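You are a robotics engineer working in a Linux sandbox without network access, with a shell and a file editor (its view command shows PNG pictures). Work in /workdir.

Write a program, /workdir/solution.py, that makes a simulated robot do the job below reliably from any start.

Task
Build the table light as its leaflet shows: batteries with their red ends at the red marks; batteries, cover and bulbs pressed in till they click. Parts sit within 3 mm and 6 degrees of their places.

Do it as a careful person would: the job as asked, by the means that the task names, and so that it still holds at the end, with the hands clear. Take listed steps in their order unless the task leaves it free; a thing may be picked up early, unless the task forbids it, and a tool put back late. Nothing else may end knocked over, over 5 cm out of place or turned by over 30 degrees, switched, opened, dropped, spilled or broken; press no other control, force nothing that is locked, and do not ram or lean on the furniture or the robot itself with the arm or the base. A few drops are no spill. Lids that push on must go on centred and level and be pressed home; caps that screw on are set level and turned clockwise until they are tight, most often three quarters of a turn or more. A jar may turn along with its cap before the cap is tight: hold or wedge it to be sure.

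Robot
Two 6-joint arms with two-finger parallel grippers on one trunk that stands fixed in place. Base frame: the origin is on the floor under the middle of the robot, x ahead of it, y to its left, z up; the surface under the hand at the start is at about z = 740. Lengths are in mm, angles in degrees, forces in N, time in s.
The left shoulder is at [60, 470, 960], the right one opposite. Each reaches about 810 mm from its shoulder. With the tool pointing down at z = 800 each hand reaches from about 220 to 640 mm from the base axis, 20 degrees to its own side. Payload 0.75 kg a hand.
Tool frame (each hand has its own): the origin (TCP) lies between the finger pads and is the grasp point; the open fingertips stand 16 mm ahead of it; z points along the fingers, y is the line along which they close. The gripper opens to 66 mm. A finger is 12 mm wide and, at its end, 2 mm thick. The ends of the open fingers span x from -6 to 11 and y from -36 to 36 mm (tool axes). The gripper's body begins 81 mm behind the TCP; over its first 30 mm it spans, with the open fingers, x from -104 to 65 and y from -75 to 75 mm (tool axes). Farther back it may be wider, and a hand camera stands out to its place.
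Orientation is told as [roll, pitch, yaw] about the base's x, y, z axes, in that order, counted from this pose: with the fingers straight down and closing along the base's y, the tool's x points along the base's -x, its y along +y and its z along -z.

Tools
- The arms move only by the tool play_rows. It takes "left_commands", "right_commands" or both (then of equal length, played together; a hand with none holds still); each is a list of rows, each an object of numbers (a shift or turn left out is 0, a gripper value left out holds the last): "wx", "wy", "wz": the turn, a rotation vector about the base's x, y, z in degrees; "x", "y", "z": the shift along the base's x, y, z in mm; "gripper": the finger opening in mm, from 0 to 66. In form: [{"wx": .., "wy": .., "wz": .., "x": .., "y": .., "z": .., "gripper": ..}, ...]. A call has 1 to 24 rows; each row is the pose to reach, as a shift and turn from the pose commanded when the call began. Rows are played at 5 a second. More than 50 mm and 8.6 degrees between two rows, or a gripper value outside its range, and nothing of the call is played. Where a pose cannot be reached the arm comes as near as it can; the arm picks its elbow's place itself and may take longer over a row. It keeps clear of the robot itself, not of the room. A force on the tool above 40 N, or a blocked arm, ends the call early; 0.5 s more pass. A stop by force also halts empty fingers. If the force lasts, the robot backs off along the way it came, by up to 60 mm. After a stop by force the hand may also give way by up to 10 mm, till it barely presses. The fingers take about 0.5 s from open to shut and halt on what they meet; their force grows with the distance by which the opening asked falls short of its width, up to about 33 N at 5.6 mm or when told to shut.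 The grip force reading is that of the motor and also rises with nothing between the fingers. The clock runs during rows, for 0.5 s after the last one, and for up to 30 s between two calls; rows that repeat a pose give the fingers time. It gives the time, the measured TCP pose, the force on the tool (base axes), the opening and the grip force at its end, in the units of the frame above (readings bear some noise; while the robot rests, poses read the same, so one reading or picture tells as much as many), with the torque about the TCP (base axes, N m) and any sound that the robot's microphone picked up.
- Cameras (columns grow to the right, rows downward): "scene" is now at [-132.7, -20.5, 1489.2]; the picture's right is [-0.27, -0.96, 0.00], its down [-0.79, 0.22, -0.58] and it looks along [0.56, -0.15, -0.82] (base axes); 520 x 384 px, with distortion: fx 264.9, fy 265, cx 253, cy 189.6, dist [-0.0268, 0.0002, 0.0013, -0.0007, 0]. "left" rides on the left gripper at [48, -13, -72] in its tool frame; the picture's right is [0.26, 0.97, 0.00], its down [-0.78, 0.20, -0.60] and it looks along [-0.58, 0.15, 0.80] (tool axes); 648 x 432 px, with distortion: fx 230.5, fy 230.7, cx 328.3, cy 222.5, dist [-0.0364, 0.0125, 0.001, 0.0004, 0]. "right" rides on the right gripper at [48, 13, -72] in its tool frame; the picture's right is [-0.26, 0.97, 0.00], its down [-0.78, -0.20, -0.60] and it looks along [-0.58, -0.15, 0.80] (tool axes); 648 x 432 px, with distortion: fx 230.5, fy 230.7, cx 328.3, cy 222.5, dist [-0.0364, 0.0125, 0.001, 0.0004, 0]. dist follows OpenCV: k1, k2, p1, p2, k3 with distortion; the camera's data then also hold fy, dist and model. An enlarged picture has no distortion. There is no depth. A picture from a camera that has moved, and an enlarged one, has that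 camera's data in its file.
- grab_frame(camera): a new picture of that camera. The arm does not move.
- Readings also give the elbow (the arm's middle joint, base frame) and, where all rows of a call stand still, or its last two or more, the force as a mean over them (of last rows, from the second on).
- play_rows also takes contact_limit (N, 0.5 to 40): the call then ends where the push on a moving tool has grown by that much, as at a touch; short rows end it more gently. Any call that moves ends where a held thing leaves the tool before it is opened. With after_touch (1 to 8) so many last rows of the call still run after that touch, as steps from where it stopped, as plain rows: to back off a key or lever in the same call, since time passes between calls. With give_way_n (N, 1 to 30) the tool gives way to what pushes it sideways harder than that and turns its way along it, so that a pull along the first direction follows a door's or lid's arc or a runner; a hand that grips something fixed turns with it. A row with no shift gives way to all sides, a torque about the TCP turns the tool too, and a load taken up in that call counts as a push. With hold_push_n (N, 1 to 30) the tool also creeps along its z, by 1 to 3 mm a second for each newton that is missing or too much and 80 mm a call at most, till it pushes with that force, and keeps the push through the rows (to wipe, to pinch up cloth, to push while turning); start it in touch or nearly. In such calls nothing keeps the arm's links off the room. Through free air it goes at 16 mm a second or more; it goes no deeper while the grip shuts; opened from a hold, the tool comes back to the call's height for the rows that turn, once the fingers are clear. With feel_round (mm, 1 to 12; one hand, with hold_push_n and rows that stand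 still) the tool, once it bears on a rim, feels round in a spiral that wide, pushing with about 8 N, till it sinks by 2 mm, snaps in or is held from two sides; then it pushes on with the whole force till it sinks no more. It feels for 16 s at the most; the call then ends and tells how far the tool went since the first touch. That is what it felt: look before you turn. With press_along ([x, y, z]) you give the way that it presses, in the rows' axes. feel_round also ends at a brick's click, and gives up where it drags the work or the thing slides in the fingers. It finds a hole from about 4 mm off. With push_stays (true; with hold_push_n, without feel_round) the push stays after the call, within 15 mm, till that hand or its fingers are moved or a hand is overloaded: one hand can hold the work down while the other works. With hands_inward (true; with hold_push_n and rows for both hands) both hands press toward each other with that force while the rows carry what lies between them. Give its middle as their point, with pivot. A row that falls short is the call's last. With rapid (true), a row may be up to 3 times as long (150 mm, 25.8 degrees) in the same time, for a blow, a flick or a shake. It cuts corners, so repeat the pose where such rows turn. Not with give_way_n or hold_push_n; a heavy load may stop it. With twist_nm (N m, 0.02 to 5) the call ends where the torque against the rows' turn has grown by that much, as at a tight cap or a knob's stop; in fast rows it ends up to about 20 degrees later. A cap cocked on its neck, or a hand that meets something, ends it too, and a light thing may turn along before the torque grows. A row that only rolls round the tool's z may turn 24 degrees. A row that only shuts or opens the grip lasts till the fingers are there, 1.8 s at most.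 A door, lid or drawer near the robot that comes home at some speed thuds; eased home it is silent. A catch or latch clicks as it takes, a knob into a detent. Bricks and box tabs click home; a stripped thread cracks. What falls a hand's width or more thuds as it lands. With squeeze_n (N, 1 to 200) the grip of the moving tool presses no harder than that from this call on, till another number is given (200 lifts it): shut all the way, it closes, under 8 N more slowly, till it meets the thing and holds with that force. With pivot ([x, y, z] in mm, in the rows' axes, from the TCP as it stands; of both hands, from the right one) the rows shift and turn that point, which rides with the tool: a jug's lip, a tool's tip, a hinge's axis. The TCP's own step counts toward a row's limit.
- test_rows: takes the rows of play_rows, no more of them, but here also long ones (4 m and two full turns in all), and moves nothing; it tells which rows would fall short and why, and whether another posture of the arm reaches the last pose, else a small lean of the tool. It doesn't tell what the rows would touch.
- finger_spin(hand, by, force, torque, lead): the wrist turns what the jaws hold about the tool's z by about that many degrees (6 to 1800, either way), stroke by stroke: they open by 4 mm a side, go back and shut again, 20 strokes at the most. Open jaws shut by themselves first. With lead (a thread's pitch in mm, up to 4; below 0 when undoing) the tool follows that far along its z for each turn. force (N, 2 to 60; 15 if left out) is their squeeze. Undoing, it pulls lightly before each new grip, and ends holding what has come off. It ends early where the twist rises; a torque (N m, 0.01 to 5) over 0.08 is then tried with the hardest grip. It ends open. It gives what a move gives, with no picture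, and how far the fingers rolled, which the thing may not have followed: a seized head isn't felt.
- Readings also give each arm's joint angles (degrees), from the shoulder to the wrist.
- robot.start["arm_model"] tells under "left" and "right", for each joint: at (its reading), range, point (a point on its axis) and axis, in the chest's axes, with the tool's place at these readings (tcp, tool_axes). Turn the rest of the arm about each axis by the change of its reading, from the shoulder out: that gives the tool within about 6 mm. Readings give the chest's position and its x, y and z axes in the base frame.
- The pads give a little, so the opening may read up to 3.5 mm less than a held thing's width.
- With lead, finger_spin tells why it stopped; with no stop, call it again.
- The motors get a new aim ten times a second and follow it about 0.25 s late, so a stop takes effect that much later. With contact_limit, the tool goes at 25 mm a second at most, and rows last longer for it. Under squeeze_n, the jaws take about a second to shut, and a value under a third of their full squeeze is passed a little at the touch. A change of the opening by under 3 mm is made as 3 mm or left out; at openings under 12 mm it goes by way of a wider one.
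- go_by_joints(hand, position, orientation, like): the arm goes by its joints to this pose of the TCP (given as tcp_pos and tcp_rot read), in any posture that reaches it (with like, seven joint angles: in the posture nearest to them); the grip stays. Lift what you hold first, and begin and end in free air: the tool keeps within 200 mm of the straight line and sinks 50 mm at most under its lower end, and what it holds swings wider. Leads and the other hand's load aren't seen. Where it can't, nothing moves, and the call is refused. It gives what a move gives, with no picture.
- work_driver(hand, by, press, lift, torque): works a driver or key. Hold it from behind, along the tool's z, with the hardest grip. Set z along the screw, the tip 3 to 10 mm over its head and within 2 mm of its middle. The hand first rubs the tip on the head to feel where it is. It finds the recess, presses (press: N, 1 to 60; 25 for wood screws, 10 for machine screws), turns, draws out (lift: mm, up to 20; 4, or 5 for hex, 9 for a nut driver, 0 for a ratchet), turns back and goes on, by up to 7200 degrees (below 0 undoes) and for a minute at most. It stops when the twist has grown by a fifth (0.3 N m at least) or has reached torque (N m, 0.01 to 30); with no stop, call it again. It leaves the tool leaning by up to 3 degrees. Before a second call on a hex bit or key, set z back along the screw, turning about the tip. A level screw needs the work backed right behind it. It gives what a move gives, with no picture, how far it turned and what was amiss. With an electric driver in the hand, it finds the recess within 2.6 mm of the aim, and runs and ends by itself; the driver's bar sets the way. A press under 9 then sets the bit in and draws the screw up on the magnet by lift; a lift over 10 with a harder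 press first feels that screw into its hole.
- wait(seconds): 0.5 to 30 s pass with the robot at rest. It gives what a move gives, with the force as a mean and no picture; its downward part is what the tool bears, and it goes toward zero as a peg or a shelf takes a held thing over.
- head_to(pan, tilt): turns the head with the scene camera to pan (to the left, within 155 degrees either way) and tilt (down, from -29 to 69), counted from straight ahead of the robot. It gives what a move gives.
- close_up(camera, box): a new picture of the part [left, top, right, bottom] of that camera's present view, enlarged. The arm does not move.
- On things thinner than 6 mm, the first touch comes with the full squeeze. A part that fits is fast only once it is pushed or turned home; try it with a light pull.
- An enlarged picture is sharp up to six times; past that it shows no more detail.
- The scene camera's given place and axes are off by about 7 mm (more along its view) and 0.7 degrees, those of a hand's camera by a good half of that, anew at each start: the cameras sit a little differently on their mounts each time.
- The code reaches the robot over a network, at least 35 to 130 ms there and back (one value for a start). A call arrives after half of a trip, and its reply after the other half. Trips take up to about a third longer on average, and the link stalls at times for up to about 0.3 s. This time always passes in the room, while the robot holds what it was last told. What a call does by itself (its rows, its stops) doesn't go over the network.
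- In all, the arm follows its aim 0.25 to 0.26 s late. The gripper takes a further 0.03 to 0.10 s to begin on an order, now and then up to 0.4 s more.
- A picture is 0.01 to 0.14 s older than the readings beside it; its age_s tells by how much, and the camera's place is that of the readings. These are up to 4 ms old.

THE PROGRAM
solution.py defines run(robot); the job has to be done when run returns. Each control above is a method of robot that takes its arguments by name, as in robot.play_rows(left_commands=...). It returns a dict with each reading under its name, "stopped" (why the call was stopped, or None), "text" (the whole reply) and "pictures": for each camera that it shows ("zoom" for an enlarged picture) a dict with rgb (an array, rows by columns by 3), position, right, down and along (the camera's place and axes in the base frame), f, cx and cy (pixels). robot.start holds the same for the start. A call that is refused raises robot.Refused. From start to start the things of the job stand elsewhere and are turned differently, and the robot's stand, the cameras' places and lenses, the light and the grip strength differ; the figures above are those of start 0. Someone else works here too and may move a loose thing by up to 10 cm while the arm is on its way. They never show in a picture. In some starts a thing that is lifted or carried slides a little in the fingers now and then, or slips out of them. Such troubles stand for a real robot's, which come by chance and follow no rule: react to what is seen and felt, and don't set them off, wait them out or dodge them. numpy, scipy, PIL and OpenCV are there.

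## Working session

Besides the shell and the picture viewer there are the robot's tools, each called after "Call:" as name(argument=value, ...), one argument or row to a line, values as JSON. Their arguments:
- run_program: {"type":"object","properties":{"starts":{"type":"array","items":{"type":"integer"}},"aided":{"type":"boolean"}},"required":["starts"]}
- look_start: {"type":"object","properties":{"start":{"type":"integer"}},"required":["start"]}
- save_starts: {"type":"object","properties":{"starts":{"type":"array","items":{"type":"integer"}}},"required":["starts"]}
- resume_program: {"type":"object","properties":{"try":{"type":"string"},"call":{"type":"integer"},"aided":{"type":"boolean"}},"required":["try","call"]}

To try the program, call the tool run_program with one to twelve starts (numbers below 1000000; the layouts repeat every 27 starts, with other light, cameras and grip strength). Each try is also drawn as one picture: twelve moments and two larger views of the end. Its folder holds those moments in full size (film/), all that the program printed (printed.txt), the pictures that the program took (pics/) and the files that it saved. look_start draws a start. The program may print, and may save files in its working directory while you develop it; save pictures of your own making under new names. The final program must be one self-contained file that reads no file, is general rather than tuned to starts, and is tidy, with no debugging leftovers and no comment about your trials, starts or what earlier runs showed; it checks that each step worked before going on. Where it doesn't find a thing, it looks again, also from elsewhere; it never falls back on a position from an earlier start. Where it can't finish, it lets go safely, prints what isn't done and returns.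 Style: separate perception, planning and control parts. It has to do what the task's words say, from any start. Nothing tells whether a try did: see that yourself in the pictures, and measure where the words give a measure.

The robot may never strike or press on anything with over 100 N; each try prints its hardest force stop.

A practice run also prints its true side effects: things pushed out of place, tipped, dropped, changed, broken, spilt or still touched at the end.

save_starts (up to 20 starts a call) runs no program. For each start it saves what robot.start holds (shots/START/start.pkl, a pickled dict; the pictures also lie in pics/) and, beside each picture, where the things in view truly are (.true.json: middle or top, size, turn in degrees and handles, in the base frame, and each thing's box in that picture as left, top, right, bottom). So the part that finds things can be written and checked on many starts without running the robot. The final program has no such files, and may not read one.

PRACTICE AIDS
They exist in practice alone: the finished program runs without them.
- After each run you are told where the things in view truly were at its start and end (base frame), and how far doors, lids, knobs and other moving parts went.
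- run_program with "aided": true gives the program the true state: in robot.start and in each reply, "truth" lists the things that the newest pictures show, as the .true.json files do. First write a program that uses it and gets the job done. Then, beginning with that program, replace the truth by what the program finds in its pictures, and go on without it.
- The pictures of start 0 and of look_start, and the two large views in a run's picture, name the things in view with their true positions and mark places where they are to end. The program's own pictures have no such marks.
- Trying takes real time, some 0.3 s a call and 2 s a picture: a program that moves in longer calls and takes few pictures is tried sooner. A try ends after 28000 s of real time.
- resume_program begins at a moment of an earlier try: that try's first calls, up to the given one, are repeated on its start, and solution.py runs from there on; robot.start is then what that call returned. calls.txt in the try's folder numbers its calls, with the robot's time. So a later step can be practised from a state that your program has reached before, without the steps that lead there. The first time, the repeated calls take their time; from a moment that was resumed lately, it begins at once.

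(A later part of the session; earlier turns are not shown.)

```bash
cd /workdir; cat src/o_build.py
```

```text
# ======================================================================================
# Control, part 3: picking parts up and putting them in place
# ======================================================================================

PADS = np.array([PAD_X, 0.0, 10.0])
ENTERING_PUSHES = ((3.0, 0.0), (7.0, 0.0), (5.0, 3.0))  # newtons, and mm of stirring
SEATING_PUSHES = (3.0, 9.0, 16.0)
CLICK_PUSHES = (6.0, 13.0, 20.0, 24.0, 28.0)
# Where a part is aimed in each attempt, in mm along the camera's sight and across it.
AIMS = [(0, 0), (0, 0), (1.3, 0), (-1.3, 0), (0, 1.3), (0, -1.3)]


class Lost(Trouble):
    """A thing is not where it should be."""

    def __init__(self, thing, why):
        super().__init__(f"{thing.name}: {why}")
        self.thing = thing


class Misfit(Trouble):
    """A part goes home in a seat, but does not click there."""


def centred(hold, planned):
    """A part's pose in the tool frame once the pads have drawn it to their middle and squared it."""
    error = twist_between(planned, hold, PADS)
    return twist_pose(error * [1, 0, 1, 0.3, 1, 0.3], PADS) @ planned


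def take_hold(arm, tool, grip, opening):
    """Lowers the open hand from above to the tool pose and grips. Gives the joints' sag, and
    leaves the hand open and above again if that fails."""
    up = way_in(tool)
    arm.glide(shifted(tool, 28 * up), opening=opening)
    sag = arm.sag
    blocked = arm.close_in(PADS, apply(tool, PADS), 1.1, up) > 3.5
    if not blocked:
        arm.set_opening(0, squeeze_n=grip.squeeze)
    note('grip', miss=twist_between(tool, arm.tool), width=arm.width, f=arm.force, ff=arm.reply[arm.hand + '_finger_force'])  #D
    if blocked or not grip.width - 5 < arm.width < grip.width + 3:
        arm.misses.append(tool)
        arm.set_opening(opening, squeeze_n=FULL_SQUEEZE)
        arm.glide(shifted(tool, HOVER * up), 9, sag)
        raise Trouble("the fingers met something on the way down" if blocked else "the grip missed")
    return sag


class Carry:
    """One part in one hand, from its pick to its release."""

    def __init__(self, crew, planner, move):
        self.crew, self.planner, self.bench, self.move = crew, planner, planner.bench, move
        self.part, self.arm, self.hold, self.release = move.part, move.arm, None, FULL_OPENING

    @property
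    def holding(self):
        return self.arm.load is not None and self.arm.width > self.move.grip.width - 6

    @property
    def grip(self):
        """The grip as it has turned out."""
        return Grip(inv(self.hold), self.move.grip.width, self.move.grip.squeeze, 0.0)

    def inspect(self):
        """Measures the part from close by and suits the move to that; gives by how much higher than
        on the map the hand sees it."""
        for _ in range(3):
            move, part = self.move, self.part
            self.arm = arm = move.arm
            self.crew.travel(arm, self.planner.look_posture(move), self.bench.obstacles(), FULL_OPENING)
            view = self.crew.eyes.from_hand(arm, part.centre + (part.reach + 14) * directions(30))
            T0 = part.T  #D
            if not gauge_loose(part, view, self.bench):
                raise Lost(part, "not found where it was")
            over = self.bench.settle(part, view.eye)
            self.move = self.planner.revised(move) or move
            note('inspect', d=twist_between(T0, part.T, part.centre), over=over, grip=rotvec(TOOL_DOWN @ self.move.grip.T[:3, :3]), w=self.move.grip.width, open=self.move.opening, cost=self.move.cost)  #D
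            if self.move is move:
                raise Trouble(f"{part.name}: out of reach where it is")
            if self.move.arm is arm and np.linalg.norm(twist_between(move.tool, self.move.tool)[3:]) < 28:
                break
        self.arm = self.move.arm
        return over

    def pick(self):
        over = self.inspect()
        arm, part, move = self.arm, self.part, self.move
        tool, up = shifted(move.tool, over * UP), way_in(move.tool)
        self.crew.travel(arm, arm.posture_for(shifted(tool, HOVER * up)), self.bench.obstacles(), move.opening)
        sag = take_hold(arm, tool, move.grip, move.opening)
        self.hold = centred(inv(arm.tool) @ shifted(part.T, over * UP), inv(move.tool) @ part.T)
        arm.load = apply(self.hold, part.corners)
        arm.glide(shifted(arm.tool, HOVER * up), 9, sag)
        self.look()

    def look(self, spot=None, known=None):
        """Measures how the part sits in the hand; with a spot, gives its pose as its guide shows it."""
        arm, part, bench = self.arm, self.part, self.bench
        part.T = arm.tool @ self.hold
        if not self.holding:
            raise Lost(part, "it slipped out of the fingers")
        points, guide = part.centre + (part.reach + 6) * directions(30), spot and spot.guide
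        if guide:
            points = np.vstack([points, spot.T[:3, 3] + 32 * directions(20)])
        view = self.crew.eyes.from_hand(arm, points, 0.55 if guide in (bench.base, bench.tray) else 0.3)
        fit = gauge_held(part, view, arm.tool, bench.sight_blockers(but=part))
        note('held', view, [Thing(part.name, part.shape, fit.T)], share=fit.share, n=fit.count, d=twist_between(self.hold, inv(arm.tool) @ fit.T, PADS), w=arm.width)  #D
        if fit.share > 0.45:
            self.hold = inv(arm.tool) @ fit.T
        part.T, arm.load = arm.tool @ self.hold, apply(self.hold, part.corners)
        if spot:
            return self.sight(spot, view, known) if guide else like(part.shape, spot.T, part.T)

    def sight(self, spot, view, known=None):
        """The pose of the spot as the view shows its guide; the map of the base follows that.
        Where the guide is all but hidden, a pose that is known from before is kept."""
        bench, guide = self.bench, spot.guide
        seen = gauge_guide(guide, view, bench.sight_blockers(but=guide))
        note('guide', view, [Thing(guide.name, guide.shape, seen.T), self.part], bench.sight_blockers(but=guide), share=seen.share, n=seen.count, d=twist_between(guide.T, seen.T, spot.T[:3, 3]))  #D
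        if known is not None and seen.count < 55:
            return like(self.part.shape, known, self.part.T)
        if seen.share < 0.5 or seen.count < 20:
            raise Lost(guide, "not found where it was")
        target = like(self.part.shape, seen.T @ spot.local, self.part.T)
        if guide is bench.base:
            bench.move_base(seen.T)
        elif spot.seat:
            bench.move_base(shifted(bench.base.T, apply(seen.T, guide.middle) - guide.centre))
        return target

    def put(self, spot):
        target = self.bring_over(spot)
        if spot.guide:
            self.insert(spot, target)
        else:
            self.lay_down(spot, target)

    def bring_over(self, spot):
        """Carries the part to above the spot, anew if either turns out to have shifted."""
        arm, part = self.arm, self.part
        for _ in range(3):
            plan = self.planner.put_pose(arm, part, spot, self.grip)
            if plan is None:
                raise Trouble(f"{part.name}: it cannot be put there as it sits in the fingers")
            tool, self.release = plan
            self.crew.travel(arm, arm.posture_for(shifted(tool, spot.hover * UP)), self.bench.obstacles(but=part))
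            target = self.look(spot)
            if np.linalg.norm(twist_between(tool, target @ inv(self.hold))) < 14:
                return target
        raise Trouble(f"{part.name}: it keeps shifting")

    @property
    def lead(self):
        """The point of the part that has to find its way in, in the tool frame."""
        upright = isinstance(self.part.shape, Turned) and abs(self.part.T[2, 2]) > 0.9
        return apply(self.hold, np.zeros(3) if upright else self.part.middle)

    def goal(self, target, height):
        """Where the lead is when the part is so high over the target."""
        return apply(target @ inv(self.hold), self.lead) + height * UP

    def height_over(self, target):
        return (apply(self.arm.tool, self.lead) - self.goal(target, 0))[2]

    def line_up(self, spot, target):
        """Turns the part as it has to be on its way down to just over the spot; gives the target
        as it is seen from there."""
        arm, part = self.arm, self.part
        arm.glide(shifted(target, (spot.clear + 13) * UP) @ inv(self.hold))
        target = self.look(spot)
        for height in (9, 6):
            target = like(part.shape, target, arm.tool @ self.hold)
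            if np.linalg.norm(twist_between(arm.tool @ self.hold, target)[3:]) > min(1.5, 55 / part.reach):
                arm.glide(shifted(target, (spot.clear + height) * UP) @ inv(self.hold))
        return target

    def insert(self, spot, target):
        arm, part, mute = self.arm, self.part, 0
        for along, across in AIMS:
            target = self.line_up(spot, target)
            sight = unit((target[:3, 3] - apply(arm.tool, arm.mount[:3, 3])) * [1, 1, 0])
            target, sag = shifted(target, along * sight + across * np.cross(UP, sight)), arm.sag
            arm.close_in(self.lead, self.goal(target, spot.entry + 2), spot.tolerance)
            note('lined', miss=twist_between(target, arm.tool @ self.hold), f=arm.force, q=arm.q)  #D
            sure = not spot.clicks or self.bench.belongs(part, spot.seat)
            clicked = self.push_in(spot, target, sure)
            arm.relax(sag)
            if clicked:
                break
            target = self.look(spot, target)
            home = self.is_home(spot, target)
            note('seated', off=twist_between(target, part.T), home=home, f=arm.force)  #D
            mute += home
            if home and (not spot.clicks or sure and mute > 1 or self.is_fast(spot, target, sag)):
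                break
            arm.glide(shifted(arm.tool, (spot.hover - self.height_over(target)) * UP), 7, sag)
            if home and not sure:
                part.misfits.add(spot.seat.rank)
                raise Misfit(f"{part.name}: no click here, so it is tried elsewhere")
            target = self.look(spot)
        else:
            arm.misses.append(target @ inv(self.hold))
            raise Trouble(f"{part.name}: it does not go in")
        self.let_go(sag, spot.hover)
        part.T = like(part.shape, spot.T, part.T)
        if not clicked:
            self.confirm(spot, target)
        if spot.seat:
            self.bench.seat(part, spot.seat)
            spot.seat.mute = spot.clicks and not clicked

    def push_in(self, spot, target, sure):
        """Sets the part on its guide with a light push and, if it enters, presses it home; tells
        whether it clicked. Unless it surely belongs here, it is not forced once it is down."""
        arm, heard = self.arm, self.arm.clicks
        arm.creep(self.lead, self.goal(target, spot.entry - 2))
        touch = arm.aim
        for newtons, stir in ENTERING_PUSHES:
            arm.press(touch, self.lead, newtons, stir)
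            note('enter', N=newtons, miss=twist_between(target, arm.tool @ self.hold), f=arm.force, click=arm.clicks - heard)  #D
            if self.height_over(target) < spot.entry - 3 or arm.clicks > heard:
                break
        else:
            return False
        touch = arm.lowered(touch, spot.entry - 2 - 2 * spot.clicks)
        for newtons in CLICK_PUSHES if spot.clicks else SEATING_PUSHES:
            if arm.clicks > heard:
                break
            with suppress(Trouble):
                arm.press(touch, self.lead, newtons)
            note('press', N=newtons, miss=twist_between(target, arm.tool @ self.hold), f=arm.force, click=arm.clicks - heard, w=arm.width)  #D
            down = self.height_over(target) < 0.9
            if arm.astray or down and (not spot.clicks or not sure and newtons >= 20):
                break
        return spot.clicks and arm.clicks > heard

    def is_home(self, spot, target):
        off = apply(self.arm.tool, self.lead) - self.goal(target, 0)
        return off[2] < (1.7 if spot.clicks else 2.0) and np.hypot(*off[:2]) < 6.5

    def is_fast(self, spot, target, sag):
        """Tries a part that is home with a light pull, and sets it back if it holds."""
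        arm, down = self.arm, self.arm.tool
        arm.glide(shifted(down, 8 * UP), 4, sag)
        high = self.height_over(self.look(spot, target))
        note('pulled', high=high, f=arm.force, up=(arm.tool - down)[2, 3])  #D
        if high < 2.5:
            arm.glide(shifted(down, -2 * UP), 4, sag)
            arm.relax(sag)
        return high < 2.5

    def lay_down(self, spot, target):
        arm, part = self.arm, self.part
        arm.glide(shifted(target, 12 * UP) @ inv(self.hold))
        sag = arm.sag
        arm.close_in(self.lead, self.goal(target, 0), 3.0)
        arm.press(arm.aim, self.lead, 2.0)
        arm.relax(sag)
        part.T = arm.tool @ self.hold
        self.bench.settle(part)
        self.let_go(sag, spot.hover)

    def let_go(self, sag, height):
        arm = self.arm
        arm.set_opening(self.release, squeeze_n=FULL_SQUEEZE)
        arm.load = None
        arm.glide(shifted(arm.tool, height * way_in(arm.tool)), 8, sag)

    def confirm(self, spot, target):
        """Looks whether the part has stayed where it was put."""
        part, bench = self.part, self.bench
        view = self.crew.eyes.from_hand(self.arm, part.centre + (part.reach + 25) * directions(30), 0.5)
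        target = self.sight(spot, view, target)
        if not gauge_loose(part, view, bench):
            raise Lost(part, "it did not stay where it was put")
        off = twist_between(like(part.shape, target, part.T), part.T)
        note('stayed', off=off)  #D
        if np.linalg.norm(off[:3]) > 5.5 or np.linalg.norm(off[3:]) > 7:
            raise Trouble(f"{part.name}: it sits askew")
        part.T = like(part.shape, spot.T, part.T)


# ======================================================================================
# Control, part 4: the job
# ======================================================================================

MOST_FUTILE_MOVES = 14  # in a row, without one more seat filled


class Builder:
    """Works through the leaflet's steps."""

    def __init__(self, robot):
        self.crew = Crew(robot)
        self.scout = Scout(self.crew)
        self.steps, self.planner, self.bench = [], None, None

    def prepare(self):
        self.steps = self.scout.survey()
        self.bench = self.scout.bench
        self.planner = Planner(self.crew.arms, self.bench)

    def build(self):
        """Works on the first step that is not done, and looks the work over as each step ends."""
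        least, futile = len(self.bench.seats), 0
        while futile < MOST_FUTILE_MOVES:
            seats = next(filter(None, ([seat for seat in step if seat.part is None] for step in self.steps)), None)
            if seats is None:
                return
            checkpoint(self)  #D
            self.work_on(seats)
            if all(seat.part for seat in seats):
                self.scout.find_base()
            left = sum(seat.part is None for seat in self.bench.seats)
            least, futile = min(least, left), (futile + 1) * (left >= least)
        raise Trouble("too many attempts")

    def work_on(self, seats):
        """Makes one move toward filling the seats, or recovers from its failure."""
        carry = Carry(self.crew, self.planner, self.choose(seats))
        move = carry.move  #D
        note('MOVE', part=move.part.name, at=move.part.centre.round(), arm=move.arm.hand, cost=move.cost, to=move.spot.T[:3, 3].round(), seat=bool(move.spot.seat))  #D
        try:
            carry.pick()
        except Trouble as trouble:
            if not carry.holding:
                return self.recover(carry, trouble)
        self.deliver(carry)

    def choose(self, seats):
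        """The next move; where there is none, the bench is looked over and rearranged for one."""
        planner = self.planner
        self.place_base()
        for looks_left in (2, 1, 0):
            parts = [part for part in self.bench.loose if any(part.shape is seat.shape for seat in seats)]
            move = (planner.next_move(seats) or planner.next_move(seats, leeway=2.5)
                    or next(filter(None, map(planner.clearing_move, planner.in_the_way(parts))), None))
            if move:
                return move
            if looks_left:
                self.scout.take_stock()
                self.place_base()
        raise Trouble(f"no way is found to bring a {seats[0].name} to its place")

    def deliver(self, carry):
        """Puts a held part where it is to go, or else where it can wait."""
        spot, searches = carry.move.spot, 2
        for _ in range(8):
            try:
                return carry.put(spot)
            except Trouble as trouble:
                if not carry.holding:
                    return self.recover(carry, trouble)
                print(trouble)
                note('TROUBLE', why=str(trouble))  #D
                self.crew.back_off(carry.arm)
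                if isinstance(trouble, Lost) and spot.seat and searches:
                    searches -= 1
                    self.scout.find_base()
                    if spot.guide in self.bench.sight_blockers():
                        continue
                held = carry.arm, carry.part, carry.grip
                spot = (isinstance(trouble, Misfit) and self.planner.seat_for(*held)
                        or self.planner.rest_for(*held, but=spot) or spot)
        raise Trouble(f"{carry.part.name}: it cannot be put down")

    def recover(self, carry, trouble):
        """Frees the empty hand, and finds out what has become of its part."""
        print(trouble)
        note('TROUBLE', why=str(trouble))  #D
        arm = carry.arm
        dropped, arm.load = arm.load is not None, None
        if dropped:
            carry.part.T = arm.tool @ carry.hold
        self.crew.back_off(arm)
        if dropped or getattr(trouble, "thing", None) is carry.part:
            self.scout.seek(carry.part)
        elif isinstance(trouble, Lost):
            self.scout.take_stock()

    def place_base(self):
        """Draws the base to where the arms can work on it, unless it has been found fit there."""
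        for _ in range(4):
            if self.planner.base_is_settled():
                return
            plan = self.planner.best_drag(least_gain=4.0)
            if plan:
                try:
                    self.drag(*plan)
                except Trouble as trouble:
                    print(trouble)
                    note('TROUBLE', why=str(trouble))  #D
                    plan[0].set_opening(plan[1].width + 10)
                    self.crew.back_off(plan[0])
                self.scout.find_base()

    def drag(self, arm, grip, path):
        crew, bench, opening = self.crew, self.bench, grip.width + 10
        crew.travel(arm, arm.posture_for(shifted(path[0] @ grip.T, HOVER * UP)), bench.obstacles(), FULL_OPENING)
        view = crew.eyes.from_hand(arm, apply(bench.base.T, bench.base.corners), 0.55)
        seen = gauge_guide(bench.base, view, bench.parts)
        note('dragfrom', view, [Thing('base', bench.base.shape, seen.T)], share=seen.share, d=twist_between(bench.base.T, seen.T), at=flat_place(path[0]), to=flat_place(path[-1]))  #D
        if seen.share < 0.6:
            raise Lost(bench.base, "not found where it was")
        sag = take_hold(arm, seen.T @ grip.T, grip, opening)
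        level = shifted(path, (seen.T[2, 3] - TABLE_Z) * UP) @ grip.T
        arm.follow(list(arm.posture_for(level[2::2])), speed=18)
        note('dragged', off=twist_between(level[-1], arm.tool), f=arm.force, w=arm.width)  #D
        arm.relax(sag)
        bench.move_base(arm.tool @ inv(grip.T))
        arm.set_opening(opening)
        arm.glide(shifted(arm.tool, HOVER * UP), 9, sag)

    def finish(self):
        """Lets go of what is still held, clears the hands and tells what is not done."""
        if self.bench:
            for arm in self.crew.arms:
                try:
                    self.crew.retire(arm, self.bench)
                except Trouble as trouble:
                    print(f"The {arm.hand} hand could not be parked: {trouble}")
        open_seats = [seat.name for step in self.steps for seat in step if seat.part is None]
        open_seats += [f"the click of a {seat.name}" for step in self.steps for seat in step if seat.mute]
        if not self.steps or open_seats:
            print("Not done:", ", ".join(open_seats) or "the whole light")
        else:
            print("The light is built.")


def run(robot):
    builder = Builder(robot)
    try:
        builder.prepare()
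        builder.build()
    except Trouble as trouble:
        print("Stopped:", trouble)
    builder.finish()
```

```bash
cd /workdir; cat src/m_control.py src/n_scout.py
```

```text
# ======================================================================================
# Control, part 1: moving a soft arm
# ======================================================================================

# A joint rests short of its aim, by LAG_UP after it went up and by LAG_DOWN after it went down.
LAG_UP = np.array([0.25, -0.35, -0.05, 0.25, 0.2, 0.4])
LAG_DOWN = np.array([-0.3, -1.6, -1.2, -0.2, -0.2, -0.35])
STIFFNESS = np.array([3.5, 3.8, 4.5, 1.0, 2.2, 0.5])  # N m for a degree
PLAY = LAG_UP - LAG_DOWN
AIM_JITTER = 0.3  # mm by which the motors' aim is off anew with each shift
RANDOM = np.random.default_rng(0)


class Trouble(Exception):
    """A step did not go as planned."""


class Backlash:
    """Many guesses at how far each joint's aim may lead or trail it before the joint moves."""

    def __init__(self, lag, slack, count=400):
        scatter = RANDOM.normal(size=(3, count, 6))
        self.width = PLAY * np.exp(0.25 * scatter[0])
        self.lead = lag + self.width * np.clip((1 - slack) / 2 + 0.2 * scatter[1], 0, 1) + 0.06 * scatter[2]

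    def follows(self, lag, count=None):
        """How far the joints move, by each of so many guesses, when their aim is lag ahead."""
        return lag - np.clip(lag, self.lead[:count] - self.width[:count], self.lead[:count])

    def learn(self, lag, moved, jitter):
        """Keeps the guesses that explain how the joints moved."""
        self.lead += 0.02 * RANDOM.standard_t(3, size=self.lead.shape)
        self.width *= np.exp(0.02 * RANDOM.normal(size=self.lead.shape))
        errors = self.follows(lag + jitter * RANDOM.normal(size=(8, *self.lead.shape))) - moved
        for j, weight in enumerate(((1 + (errors / 0.07) ** 2) ** -3).sum(axis=0).T):
            kept = RANDOM.choice(len(weight), len(weight), p=weight / weight.sum())
            self.lead[:, j], self.width[:, j] = self.lead[kept, j], self.width[kept, j]


class Arm:
    """One arm: what it reads, what it is told, and where that truly puts the tool."""

    def __init__(self, robot, hand, calibration):
        self.robot, self.hand, self.calibration = robot, hand, calibration
        self.take(robot.start)
        self.lens = robot.start["pictures"][hand]
        self.said_mount = inv(forward(hand, self.q)) @ said_pose(self.lens)
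        self.aim, self.slack, self.opening = self.q.copy(), np.zeros(6), FULL_OPENING
        self.clicks, self.load, self.backlash = 0, None, None
        self.misses, self.astray = [], False  # tool poses at which work failed; whether the aim is in doubt

    def take(self, reply):
        self.reply, self.q = reply, read_posture(reply, self.hand)
        self.width = reply[self.hand + "_width"]
        self.force = np.array(reply[self.hand + "_ft_force"], float)

    @property
    def offsets(self):
        return self.calibration.offsets(self.hand)

    @property
    def mount(self):
        return self.said_mount @ self.calibration.mount_error(self.hand)

    @property
    def tool(self):
        return self.tool_at(self.q)

    def tool_at(self, q):
        return forward(self.hand, q + self.offsets)

    def posture_for(self, T):
        return inverse(self.hand, T) - self.offsets

    def view_from(self, T):
        """A stand-in for the view that the open hand's camera would have with the tool at T."""
        return View(self.lens["rgb"], 1.1 * self.lens["f"], (self.lens["cx"], self.lens["cy"]), T @ self.mount,
                    finger_blinds(self.mount, FULL_OPENING))

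    def reset_to(self, q):
        """Goes to a posture by the robot's own way, which leaves no doubt about the aim."""
        T = forward(self.hand, q)
        turn = Rotation.from_matrix(T[:3, :3] @ TOOL_DOWN).as_euler("xyz", degrees=True)
        before = self.q
        self.call("go_by_joints", hand=self.hand, position=T[:3, 3].tolist(), orientation=turn.tolist(),
                  like=np.insert(q, 2, 0.0).tolist())
        self.aim, self.slack, self.astray = np.array(q, float), np.clip(self.q - before, -1, 1), False

    def call(self, control, **arguments):
        """Has the robot move. Raises Trouble if it refuses, is stopped or falls short."""
        try:
            self.take(getattr(self.robot, control)(**arguments))
        except self.robot.Refused as refusal:
            raise Trouble(f"the {self.hand} arm refused: {refusal}") from None
        self.clicks += any(sound in str(self.reply.get("heard")) for sound in ("snap", "click"))
        note('heard', what=self.reply['heard']) if 'heard' in self.reply else None  #D
        fault = self.reply["stopped"] or next((key for key in self.reply if "out of reach" in key), None)
        if fault:
            self.aim, self.slack, self.astray = self.q.copy(), np.zeros(6), True
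            raise Trouble(f"the {self.hand} arm stopped: {fault}")

    def play(self, aims, opening=None, **options):
        """Plays one row for each aim."""
        self.opening = self.opening if opening is None else float(np.clip(opening, 0, FULL_OPENING))
        for first in range(0, len(aims), 24):
            part, origin = aims[first:first + 24], forward(self.hand, self.aim)
            rows = [dict(zip(("x", "y", "z", "wx", "wy", "wz"), twist_between(origin, T).tolist()))
                    for T in forward(self.hand, np.array(part))]
            if opening is not None:
                rows = [dict(row, gripper=self.opening) for row in rows]
            self.call("play_rows", **{self.hand + "_commands": rows}, **options)
            for aim in part:
                self.slack = np.clip(self.slack + 2 * (aim - self.aim) / PLAY, -1, 1)
                self.aim = np.array(aim)

    def follow(self, postures, opening=None, speed=44.0, rest=0):
        """Moves through the postures at up to speed mm a row, aiming ahead by the joints' lag."""
        slack, aims, at = self.slack, [], self.q
        for goal in postures:
            for q in in_steps(self.hand, [at, goal], speed, 7.0 * speed / 44)[1:]:
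                slack = np.clip(slack + 3 * (q - at) / PLAY, -1, 1)
                aims.append(q + LAG_DOWN + (slack + 1) / 2 * PLAY)
                at = q
            aims.append(aims[-1])
        aims = in_steps(self.hand, [self.aim, *aims[:-1]], *((140, 24) if speed > 50 else (49, 8.4)))[1:]
        self.play([*aims, *[aims[-1]] * rest], opening, **({"rapid": True} if speed > 50 else {}))

    @property
    def sag(self):
        """How far the aim is off the joints in free air, apart from their play."""
        return self.aim - self.q - self.slack * PLAY / 2

    def glide(self, T, step=10.0, sag=None, **options):
        """Moves the tool straight to T, at step mm a row, aiming as far off as the joints now sag."""
        twist, sag = twist_between(self.tool, T), self.sag if sag is None else sag
        count = int(max(np.linalg.norm(twist[:3]) / step, np.linalg.norm(twist[3:]) / 5)) + 1
        slack, at, aims = self.slack, self.q, []
        for k in range(1, count + 1):
            q = self.posture_for(twist_pose(twist * k / count, self.tool[:3, 3]) @ self.tool)
            slack = np.clip(slack + (q - at) / 0.08, -1, 1)
            aims.append(q + sag + slack * PLAY / 2)
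            at = q
        self.play([*in_steps(self.hand, [self.aim, *aims], 49, 8.4)[1:], aims[-1]], **options)
        self.backlash = Backlash(self.aim - self.q, self.slack)

    def creep(self, point, goal):
        """Shifts the aim once, so that a point of the tool is likely to come nearest to the goal.
        A shift without a turn is what the arm makes most surely."""
        origin, centre = forward(self.hand, self.aim), apply(self.tool, point)
        moves = jacobian(self.hand, self.q + self.offsets, centre)[:3]
        turns = np.linalg.inv(jacobian(self.hand, self.aim, origin[:3, 3]))[:, :3]
        jitter = AIM_JITTER * RANDOM.normal(size=(24, 3)) @ turns.T
        miss = shift = goal - centre
        for scatter in (5, 2, 0.6, 0.2):
            shifts = np.vstack([shift, shift + scatter * RANDOM.normal(size=(150, 3))])
            lag = (self.aim - self.q + shifts @ turns.T)[:, None]
            made = self.backlash.follows(lag + jitter, len(jitter))
            onward = self.backlash.follows(lag - made - 3 * turns[:, 2], len(jitter))
            cost = (miss - made @ moves.T) ** 2 @ (1, 1, 0.12) + (onward @ moves.T + 3 * UP) ** 2 @ (0.3, 0.3, 0.02)
            shift = shifts[(cost.mean(axis=1) + 0.0005 * (shifts ** 2).sum(axis=1)).argmin()]
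        count, before = int(np.linalg.norm(shift) / 8) + 1, self.q
        self.play([inverse(self.hand, shifted(origin, shift * k / count)) for k in [*range(1, count + 1), count]])
        self.backlash.learn(self.aim - before, self.q - before, AIM_JITTER * np.linalg.norm(turns, axis=1))
        note('~creep', hand=self.hand, miss=miss, shift=shift, left=goal - apply(self.tool, point), dq=self.q - before, lag=self.aim - self.q)  #D

    def close_in(self, point, goal, tolerance, up=UP):
        """Lowers a point of the tool to the goal in ever smaller steps, till it is within the
        tolerance of it sideways or is held up. Gives how far it stays above."""
        free, over = self.force @ up, np.inf
        for k in range(9):
            off, before = apply(self.tool, point) - goal, over
            over, aside = off @ up, np.linalg.norm(np.cross(off, up))
            held_up = self.force @ up - free > 6 and before - over < 1.5
            if over < 1.3 and aside < tolerance * (1 + k / 8) or held_up or k > 5 and over > 4:
                break
            self.creep(point, goal + max(0.45 * over - 1, over - 12, 0) * up)
        note('close', k=k, off=apply(self.tool, point) - goal)  #D
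        return (apply(self.tool, point) - goal) @ up

    def lowered(self, aim, by):
        return aim + self.posture_for(shifted(self.tool, -by * UP)) - self.q

    def press(self, aim, point, newtons, stir=0.0):
        """Presses straight down at a point of the tool, from the aim at which it just touches.
        The aim then goes round in a spiral, up to stir mm wide."""
        J = jacobian(self.hand, self.q + self.offsets, apply(self.tool, point))
        aims = list(np.linspace(self.aim, aim - newtons * np.degrees(J[2]) / 1000 / STIFFNESS, 4)[1:])
        widths = stir * np.array([0.4, 0.5, 0.6, 0.7, 0.8, 0.9, 1, 1, 1, 1, 1, 1, 0.5, 0] if stir else [0])
        shifts = widths[:, None] * about(2, 60 * np.arange(len(widths)))[:, 0]
        self.play(aims + list(inverse(self.hand, shifted(forward(self.hand, aims[-1]), shifts))))

    def relax(self, sag):
        """Takes the load off the tool and leaves it where it is."""
        self.play(np.linspace(self.aim, self.q + sag, 4)[1:])
        self.slack = np.zeros(6)

    def set_opening(self, opening, **options):
        self.play([self.aim] * 3, opening, **options)


# ======================================================================================
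# Control, part 2: looking round the bench
# ======================================================================================

ROOF = block("roof", (150, 760), (-700, 700), (700, 882))
# Where a hand looks at its side of the bench: (x from the middle of the mat, distance, lean).
SIDE_STOPS = [(0, 330, 20), (110, 290, 30), (-130, 290, 30), (0, 300, 35)]
BASE_STOPS = [(260, 45), (230, 55)]
HEAD_POSES = [(0, 52), (-7, 47), (7, 57)]


class Crew:
    """Both arms and the cameras. One arm works at a time, while the other is parked."""

    def __init__(self, robot):
        self.calibration = Calibration()
        self.eyes = Eyes(robot, self.calibration)
        self.arms = [Arm(robot, hand, self.calibration) for hand in SIDE]

    def travel(self, arm, goal, things, opening=None):
        self.park(things, but=arm)
        way, room = route(arm, goal, things, max(arm.width, opening or 0), arm.load)
        note('travel', goal=goal.round(), room=room, n=len(way)) if room < 3 else None  #D
        arm.follow(way, opening, speed=90 if arm.load is None else 44, rest=3)
        note('~travel', hand=arm.hand, q=arm.q, goal=goal, lag=arm.aim - arm.q, slack=arm.slack)  #D

    def park(self, things, but=None):
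        for arm in self.arms:
            goal, speed = (PARKED, 90) if arm.load is None else (READY, 44)
            if arm is not but and np.abs(arm.q - goal).max() > 10:
                arm.follow(route(arm, goal, things, arm.width, arm.load)[0], speed=speed)

    def back_off(self, arm):
        """After a stop, lifts the hand clear and makes sure of its aim again."""
        for _ in range(3):
            if arm.astray:
                with suppress(Trouble):
                    arm.follow([raised(arm, arm.q, np.clip(TABLE_Z + 190 - arm.tool[2, 3], 25, 110))], speed=20)
                    arm.reset_to(raised(arm, arm.q, 8))

    def retire(self, arm, bench):
        """Parks an arm for good; what it still holds is set down on its mat first."""
        self.back_off(arm)
        if arm.load is not None:
            mat = bench.tray if arm.hand == "left" else bench.mat
            load = apply(arm.tool, arm.load)
            above = shifted(arm.tool, apply(mat.T, (-90, -115, 60)) - (*load.mean(axis=0)[:2], load[:, 2].min()))
            self.travel(arm, arm.posture_for(above), bench.obstacles())
            arm.glide(shifted(above, -50 * UP), 8)
            arm.set_opening(FULL_OPENING)
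            arm.load = None
        self.park(bench.obstacles(), but=next(other for other in self.arms if other is not arm))


class Scout:
    """Finds out what is where."""

    def __init__(self, crew):
        self.crew, self.calibration, self.eyes = crew, crew.calibration, crew.eyes
        self.bench, self.marks, self.views = None, [], []

    def survey(self):
        """Maps the bench, calibrates the arms on it and reads the leaflet; gives the leaflet's steps."""
        for arm in self.crew.arms:
            arm.reset_to(PARKED)
        steps = None
        for pan, tilt in HEAD_POSES:
            self.eyes.aim_head(pan, tilt)
            if self.bench is None:
                self._map_bench()
            if self.bench is not None:
                steps = self._read_leaflet()
            if steps:
                break
        else:
            raise Trouble("the base, the mats or the leaflet cannot be made out")
        self.bench.seats = [seat for step in steps for seat in step]
        self._tour(self.crew.arms, calibrating=True)
        self.marks.remove(self.bench.base)
        self._search()
        return steps

    def _map_bench(self):
        view = self.eyes.overview()
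        found = [find_base(view, BASE)]
        if found[0][0] is None:
            return
        y, aside = found[0][0].T[1, 3], np.arange(190, 350, 60)
        found += [find_mat(view, "tray", TRAY, y + aside), find_mat(view, "mat", MAT, y - aside)]
        wide = self.eyes.from_head([(x, y, z) for x, z in ((590, TABLE_Z), (900, 1020)) for y in (-420, 400)])
        leaflet = find_leaflet(wide)[0]
        note('wide', wide, [leaflet] if leaflet else [])  #D
        if leaflet is None or any(thing is None for thing, _ in found):
            return
        for thing, fit in found:
            self.calibration.add_landmark(thing.name, thing.T)
            self.calibration.sight(view, thing.name, fit)
        self.calibration.solve()
        self.marks, self.views = [thing for thing, _ in found], [view]
        self.bench = Bench(*self.marks, leaflet)
        self.leaflet_seen = (wide, inv(wide.T) @ leaflet.T)

    def _read_leaflet(self):
        wide, seen = self.leaflet_seen
        leaflet = self.bench.leaflet
        leaflet.T = self.calibration.camera(wide.source) @ seen
        view = self.eyes.from_head(apply(leaflet.T, [(0, y, z) for y in (-215, 215) for z in (-5, 300)]))
        leaflet.T = track(leaflet, [view], (), spread(4, 4, 4, 0.5, 0.5, 1)).T
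        self.leaflet_seen = (view, inv(view.T) @ leaflet.T)
        reading = read_leaflet(view, leaflet)
        note('leaflet', view, [leaflet], reading=reading)  #D
        return reading and building_steps(*reading)

    def _side_of(self, arm):
        """The mat on an arm's side, and spots all over the ground where parts of that side may be."""
        mat, ys = (self.bench.tray, (-240, 201)) if arm.hand == "left" else (self.bench.mat, (-160, 201))
        return mat, apply(mat.T, [(x, y, 10) for x in range(-200, 201, 40) for y in range(*ys, 40)])

    def _cover(self, views, spots):
        """How well the views show each spot; each steep view adds 1."""
        return sum((view.shows(spots) * np.clip((unit(view.eye - spots)[:, 2] - 0.6) / 0.3, 0, 1)
                    for view in views if view.source[0] != "scene"), np.zeros(len(spots)))

    def _tour(self, arms, calibrating=False):
        for arm in arms:
            mat = self._side_of(arm)[0]
            for k, (x, distance, lean) in enumerate(SIDE_STOPS):
                self.look_at(arm, apply(mat.T, (x, 0, 15)), distance, lean, mat, calibrating)
                if calibrating and k == 0:
                    self._sight_fingers(arm, mat)
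                if calibrating and k % 2 == 0:
                    self.look_at(arm, self.bench.base.centre, *BASE_STOPS[k // 2], self.bench.base, True)

    def _sight_fingers(self, arm, mat):
        """Finds where the hand's camera sits, by how its fingers show against the bright mat."""
        ends = [(x, y, z) for x in (-15, 18) for y in (-52, 52) for z in (-14, 20)]
        q = np.vstack([self._viewpoints(arm, apply(mat.T, (x, y, 0)), 235, 40)
                       for x in (-70, 0, 70) for y in (-60, 60)])
        eyes = (arm.tool_at(q) @ arm.mount)[:, None, :3, 3]
        rays = apply(arm.tool_at(q), JAWS.marks[::10, :3]) - eyes
        behind = eyes + rays * (eyes[..., 2:] - TABLE_Z) / np.maximum(-rays[..., 2:], 1)
        costs = outside_by(np.abs(apply(inv(mat.T), behind)[..., :2]) - (150, 105)).clip(0).mean(axis=1)
        views = []
        for _ in range(4):
            best = q[(costs + np.abs(q - arm.q).max(axis=1) / 40).argmin()]
            costs += 25 * np.exp(-np.abs(q - best).max(axis=1) / 30)
            self.crew.travel(arm, best, self.ceiling, FULL_OPENING)
            views.append(self.eyes.from_hand(arm, apply(arm.tool, ends)))
            fit = find_fingers(views, arm.said_mount)
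            note('fingers', views[-1], share=fit.share, n=fit.count, off=twist_between(np.eye(4), fit.T))  #D
            if fit.share > 0.98 - 0.04 * len(views) and len(views) > 1:
                break
        self.calibration.sight_fingers(arm.hand, arm.said_mount, fit)

    @property
    def ceiling(self):
        """What a hand keeps clear of while it looks round."""
        return [ROOF, TRUNK, Thing("leaflet", LEAFLET, self.bench.leaflet.T, berth=25.0)]

    def _viewpoints(self, arm, target, distance, lean):
        q = np.vstack([viewpoints(arm, target, distance * k, lean) for k in (1, 1.25)])
        return q[arm_gaps(arm, q, FULL_OPENING, self.ceiling).min(axis=1) > 0] if len(q) else q

    def look_at(self, arm, target, distance, lean, mark=None, calibrating=False):
        """Takes a view of the target from above; None if the arm finds no place for that."""
        bench, calibration = self.bench, self.calibration
        q = self._viewpoints(arm, target, distance, lean)
        if not len(q):
            return None
        spots = apply(mark.T, mark.corners) if mark is bench.base else self._side_of(arm)[1]
        spots = spots if mark else target + 50 * directions(20) * [1, 1, 0.3]
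        eyes = (arm.tool_at(q) @ arm.mount)[:, None, :3, 3]
        cover = in_sight(arm, q, spots, FULL_OPENING) * np.clip((unit(eyes - spots)[..., 2] - 0.6) / 0.3, 0, 1)
        score = (3 if mark is bench.base else 20) * (cover * 0.3 ** self._cover(self.views, spots)).mean(axis=1)
        score -= np.abs(q - arm.q).max(axis=1) / 100
        if calibrating:
            score += [calibration.gain((arm.hand, each, forward(arm.hand, each) @ arm.said_mount), target, mark.name)
                      for each in q]
        self.crew.travel(arm, q[score.argmax()], self.ceiling, FULL_OPENING)
        view = self.eyes.from_hand(arm, np.vstack([target, spots[in_sight(arm, arm.q[None], spots, FULL_OPENING)[0]]]), 0.55)
        sighted = [self._sight(view, thing) for thing in sorted(self.marks, key=lambda thing: thing is not mark)]
        note('tour', view, self.marks, hand=arm.hand, q=arm.q.round(), ok=sighted)  #D
        if any(sighted) or not calibrating:
            self.views.append(view)
        return view

    def _sight(self, view, mark):
        """Betters the calibration by a landmark, if the view shows enough of it."""
        calibration = self.calibration
        if len(visible_edges(view, mark.shape, mark.T)) < 50 or view.scale(mark.centre) < 0.7:
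            return False
        doubt = 2 * calibration.doubt(view.source, mark.centre, mark.name)
        fit = align(mark, [view], (), doubt + spread(3, 3, 3, 1, 1, 1), 2, track(mark, [view], (), doubt).T)
        if fit.share < 0.6 or fit.count < 50:
            return False
        calibration.sight(view, mark.name, fit)
        calibration.solve()
        for thing in self.marks:
            thing.T = calibration.landmark(thing.name)
        for each in (view, *self.views):
            each.T = calibration.camera(each.source)
        leaflet_view, seen = self.leaflet_seen
        self.bench.leaflet.T = calibration.camera(leaflet_view.source) @ seen
        return True

    def _search(self, rounds=3):
        """Finds the loose parts in the views, and looks again where some are missing or doubtful."""
        bench, checked = self.bench, []
        for more in range(rounds, -1, -1):
            bench.parts = [part for part in bench.parts if part not in bench.loose or part.credit > SURE]
            search = Search(bench, self.views)
            if "cover" in bench.missing():
                search.find_cover()
            if not bench.clutter and self.views[0].source[0] == "scene":
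                search.find_clutter()
            for name in sorted(set(bench.missing()) & set(KINDS), key=lambda name: -KINDS[name].stencils[0].shape.radius):
                search.find(KINDS[name], bench.missing()[name])
            for part in bench.loose:
                bench.settle(part)
            doubtful = [part.centre for part in bench.loose if part.credit <= SURE
                        and all(np.linalg.norm(part.centre - point) > 25 for point in checked)]
            note('search', missing=bench.missing(), doubtful=[(p.name, p.centre.round(), round(p.credit, 2)) for p in bench.loose if p.credit <= SURE])  #D
            if not more or not (doubtful or bench.missing()):
                break
            for point in doubtful[:3]:
                checked.append(point)
                self._look_closer(point)
            for arm in self._arms_for(bench.missing()):
                spots = self._side_of(arm)[1]
                for _ in range(2):
                    nearby = np.linalg.norm(spots[:, None] - spots, axis=2) < 70
                    self._look_closer(spots[(nearby @ 0.2 ** self._cover(self.views, spots)).argmax()])

    def _arms_for(self, names):
        hands = {"right" if name == "cover" or "shade" in name else "left" for name in names}
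        return [arm for arm in self.crew.arms if arm.hand in hands]

    def _look_closer(self, point):
        for arm in sorted(self.crew.arms, key=lambda arm: np.linalg.norm(SHOULDER[arm.hand] - point)):
            if self.look_at(arm, point, 230, 45) is not None:
                return

    def seek(self, lost):
        """Seeks a part that is not where it was: round there first, then all over the bench."""
        self.bench.forget(lost)
        self.views = []
        if self.bench.base.distance(lost.centre[None] * [1, 1, 0] + TABLE_Z * UP)[0] < 30:
            self.find_base()
        if lost.name in self.bench.missing():
            self._look_closer(np.r_[lost.centre[:2], TABLE_Z + 15])
        if self.views:
            self._search(rounds=0)
        if lost.name in self.bench.missing() or any(part.credit <= SURE for part in self.bench.loose):
            self.take_stock()

    def take_stock(self):
        """Forgets the loose parts, and finds them and the base afresh."""
        bench = self.bench
        self.crew.park(bench.obstacles())
        self.eyes.aim_head(*HEAD_POSES[0])
        self.views = [self.eyes.overview()]
        bench.parts = bench.riders
        self.find_base(self.views[0])
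        self._tour(self._arms_for(bench.missing()))
        self._search()

    def find_base(self, overview=None):
        """Finds the base again, near where it was or else anywhere, and checks what is on it."""
        bench = self.bench
        for pan, tilt in HEAD_POSES:
            if overview is None:
                self.crew.park(bench.obstacles())
                self.eyes.aim_head(pan, tilt)
                overview = self.eyes.overview()
            fit = refind_base(overview, Joined([bench.base, *bench.riders]), bench.base.T)
            note('base', overview, [Thing('base', Joined([bench.base, *bench.riders]), fit.T)], share=fit.share, place=flat_place(fit.T)) if fit else None  #D
            if fit:
                x, y, _ = overview.at_height(overview.project(fit.T[:3, 3]), TABLE_Z)
                bench.move_base(flat_pose(x, y, flat_place(fit.T)[2]))
                return self._check_seats(overview)
            overview = None
        raise Trouble("the base cannot be found")

    def _check_seats(self, view):
        """Puts the map right where a part has left its seat, or where a lost one stands in a seat."""
        bench = self.bench
        for seat in bench.seats:
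            if seat.part and not seat.clicks:
                fit = gauge_seated(seat.part, view, bench)
                note('check', name=seat.name, share=fit.share, n=fit.count) if fit.share < .65 else None  #D
                if fit.count > 45 and fit.share < 0.4:
                    print(f"A {seat.name} has left its place.")
                    bench.forget(seat.part)
            elif not seat.part and seat.name in set(bench.missing()) & set(KINDS) and not (seat.on and not seat.on.part):
                part = Thing(seat.name, seat.shape, shifted(bench.base.T @ seat.T, 2 * seat.clicks * UP))
                fit = gauge_seated(part, view, bench)
                note('checkfree', name=seat.name, share=fit.share, n=fit.count) if fit.share > .4 else None  #D
                if fit.count > 45 and fit.share > 0.62 and likeness_of(part, view, bench) > 0.35:
                    bench.parts.append(part)
                    if not seat.clicks:
                        bench.seat(part, seat)
```

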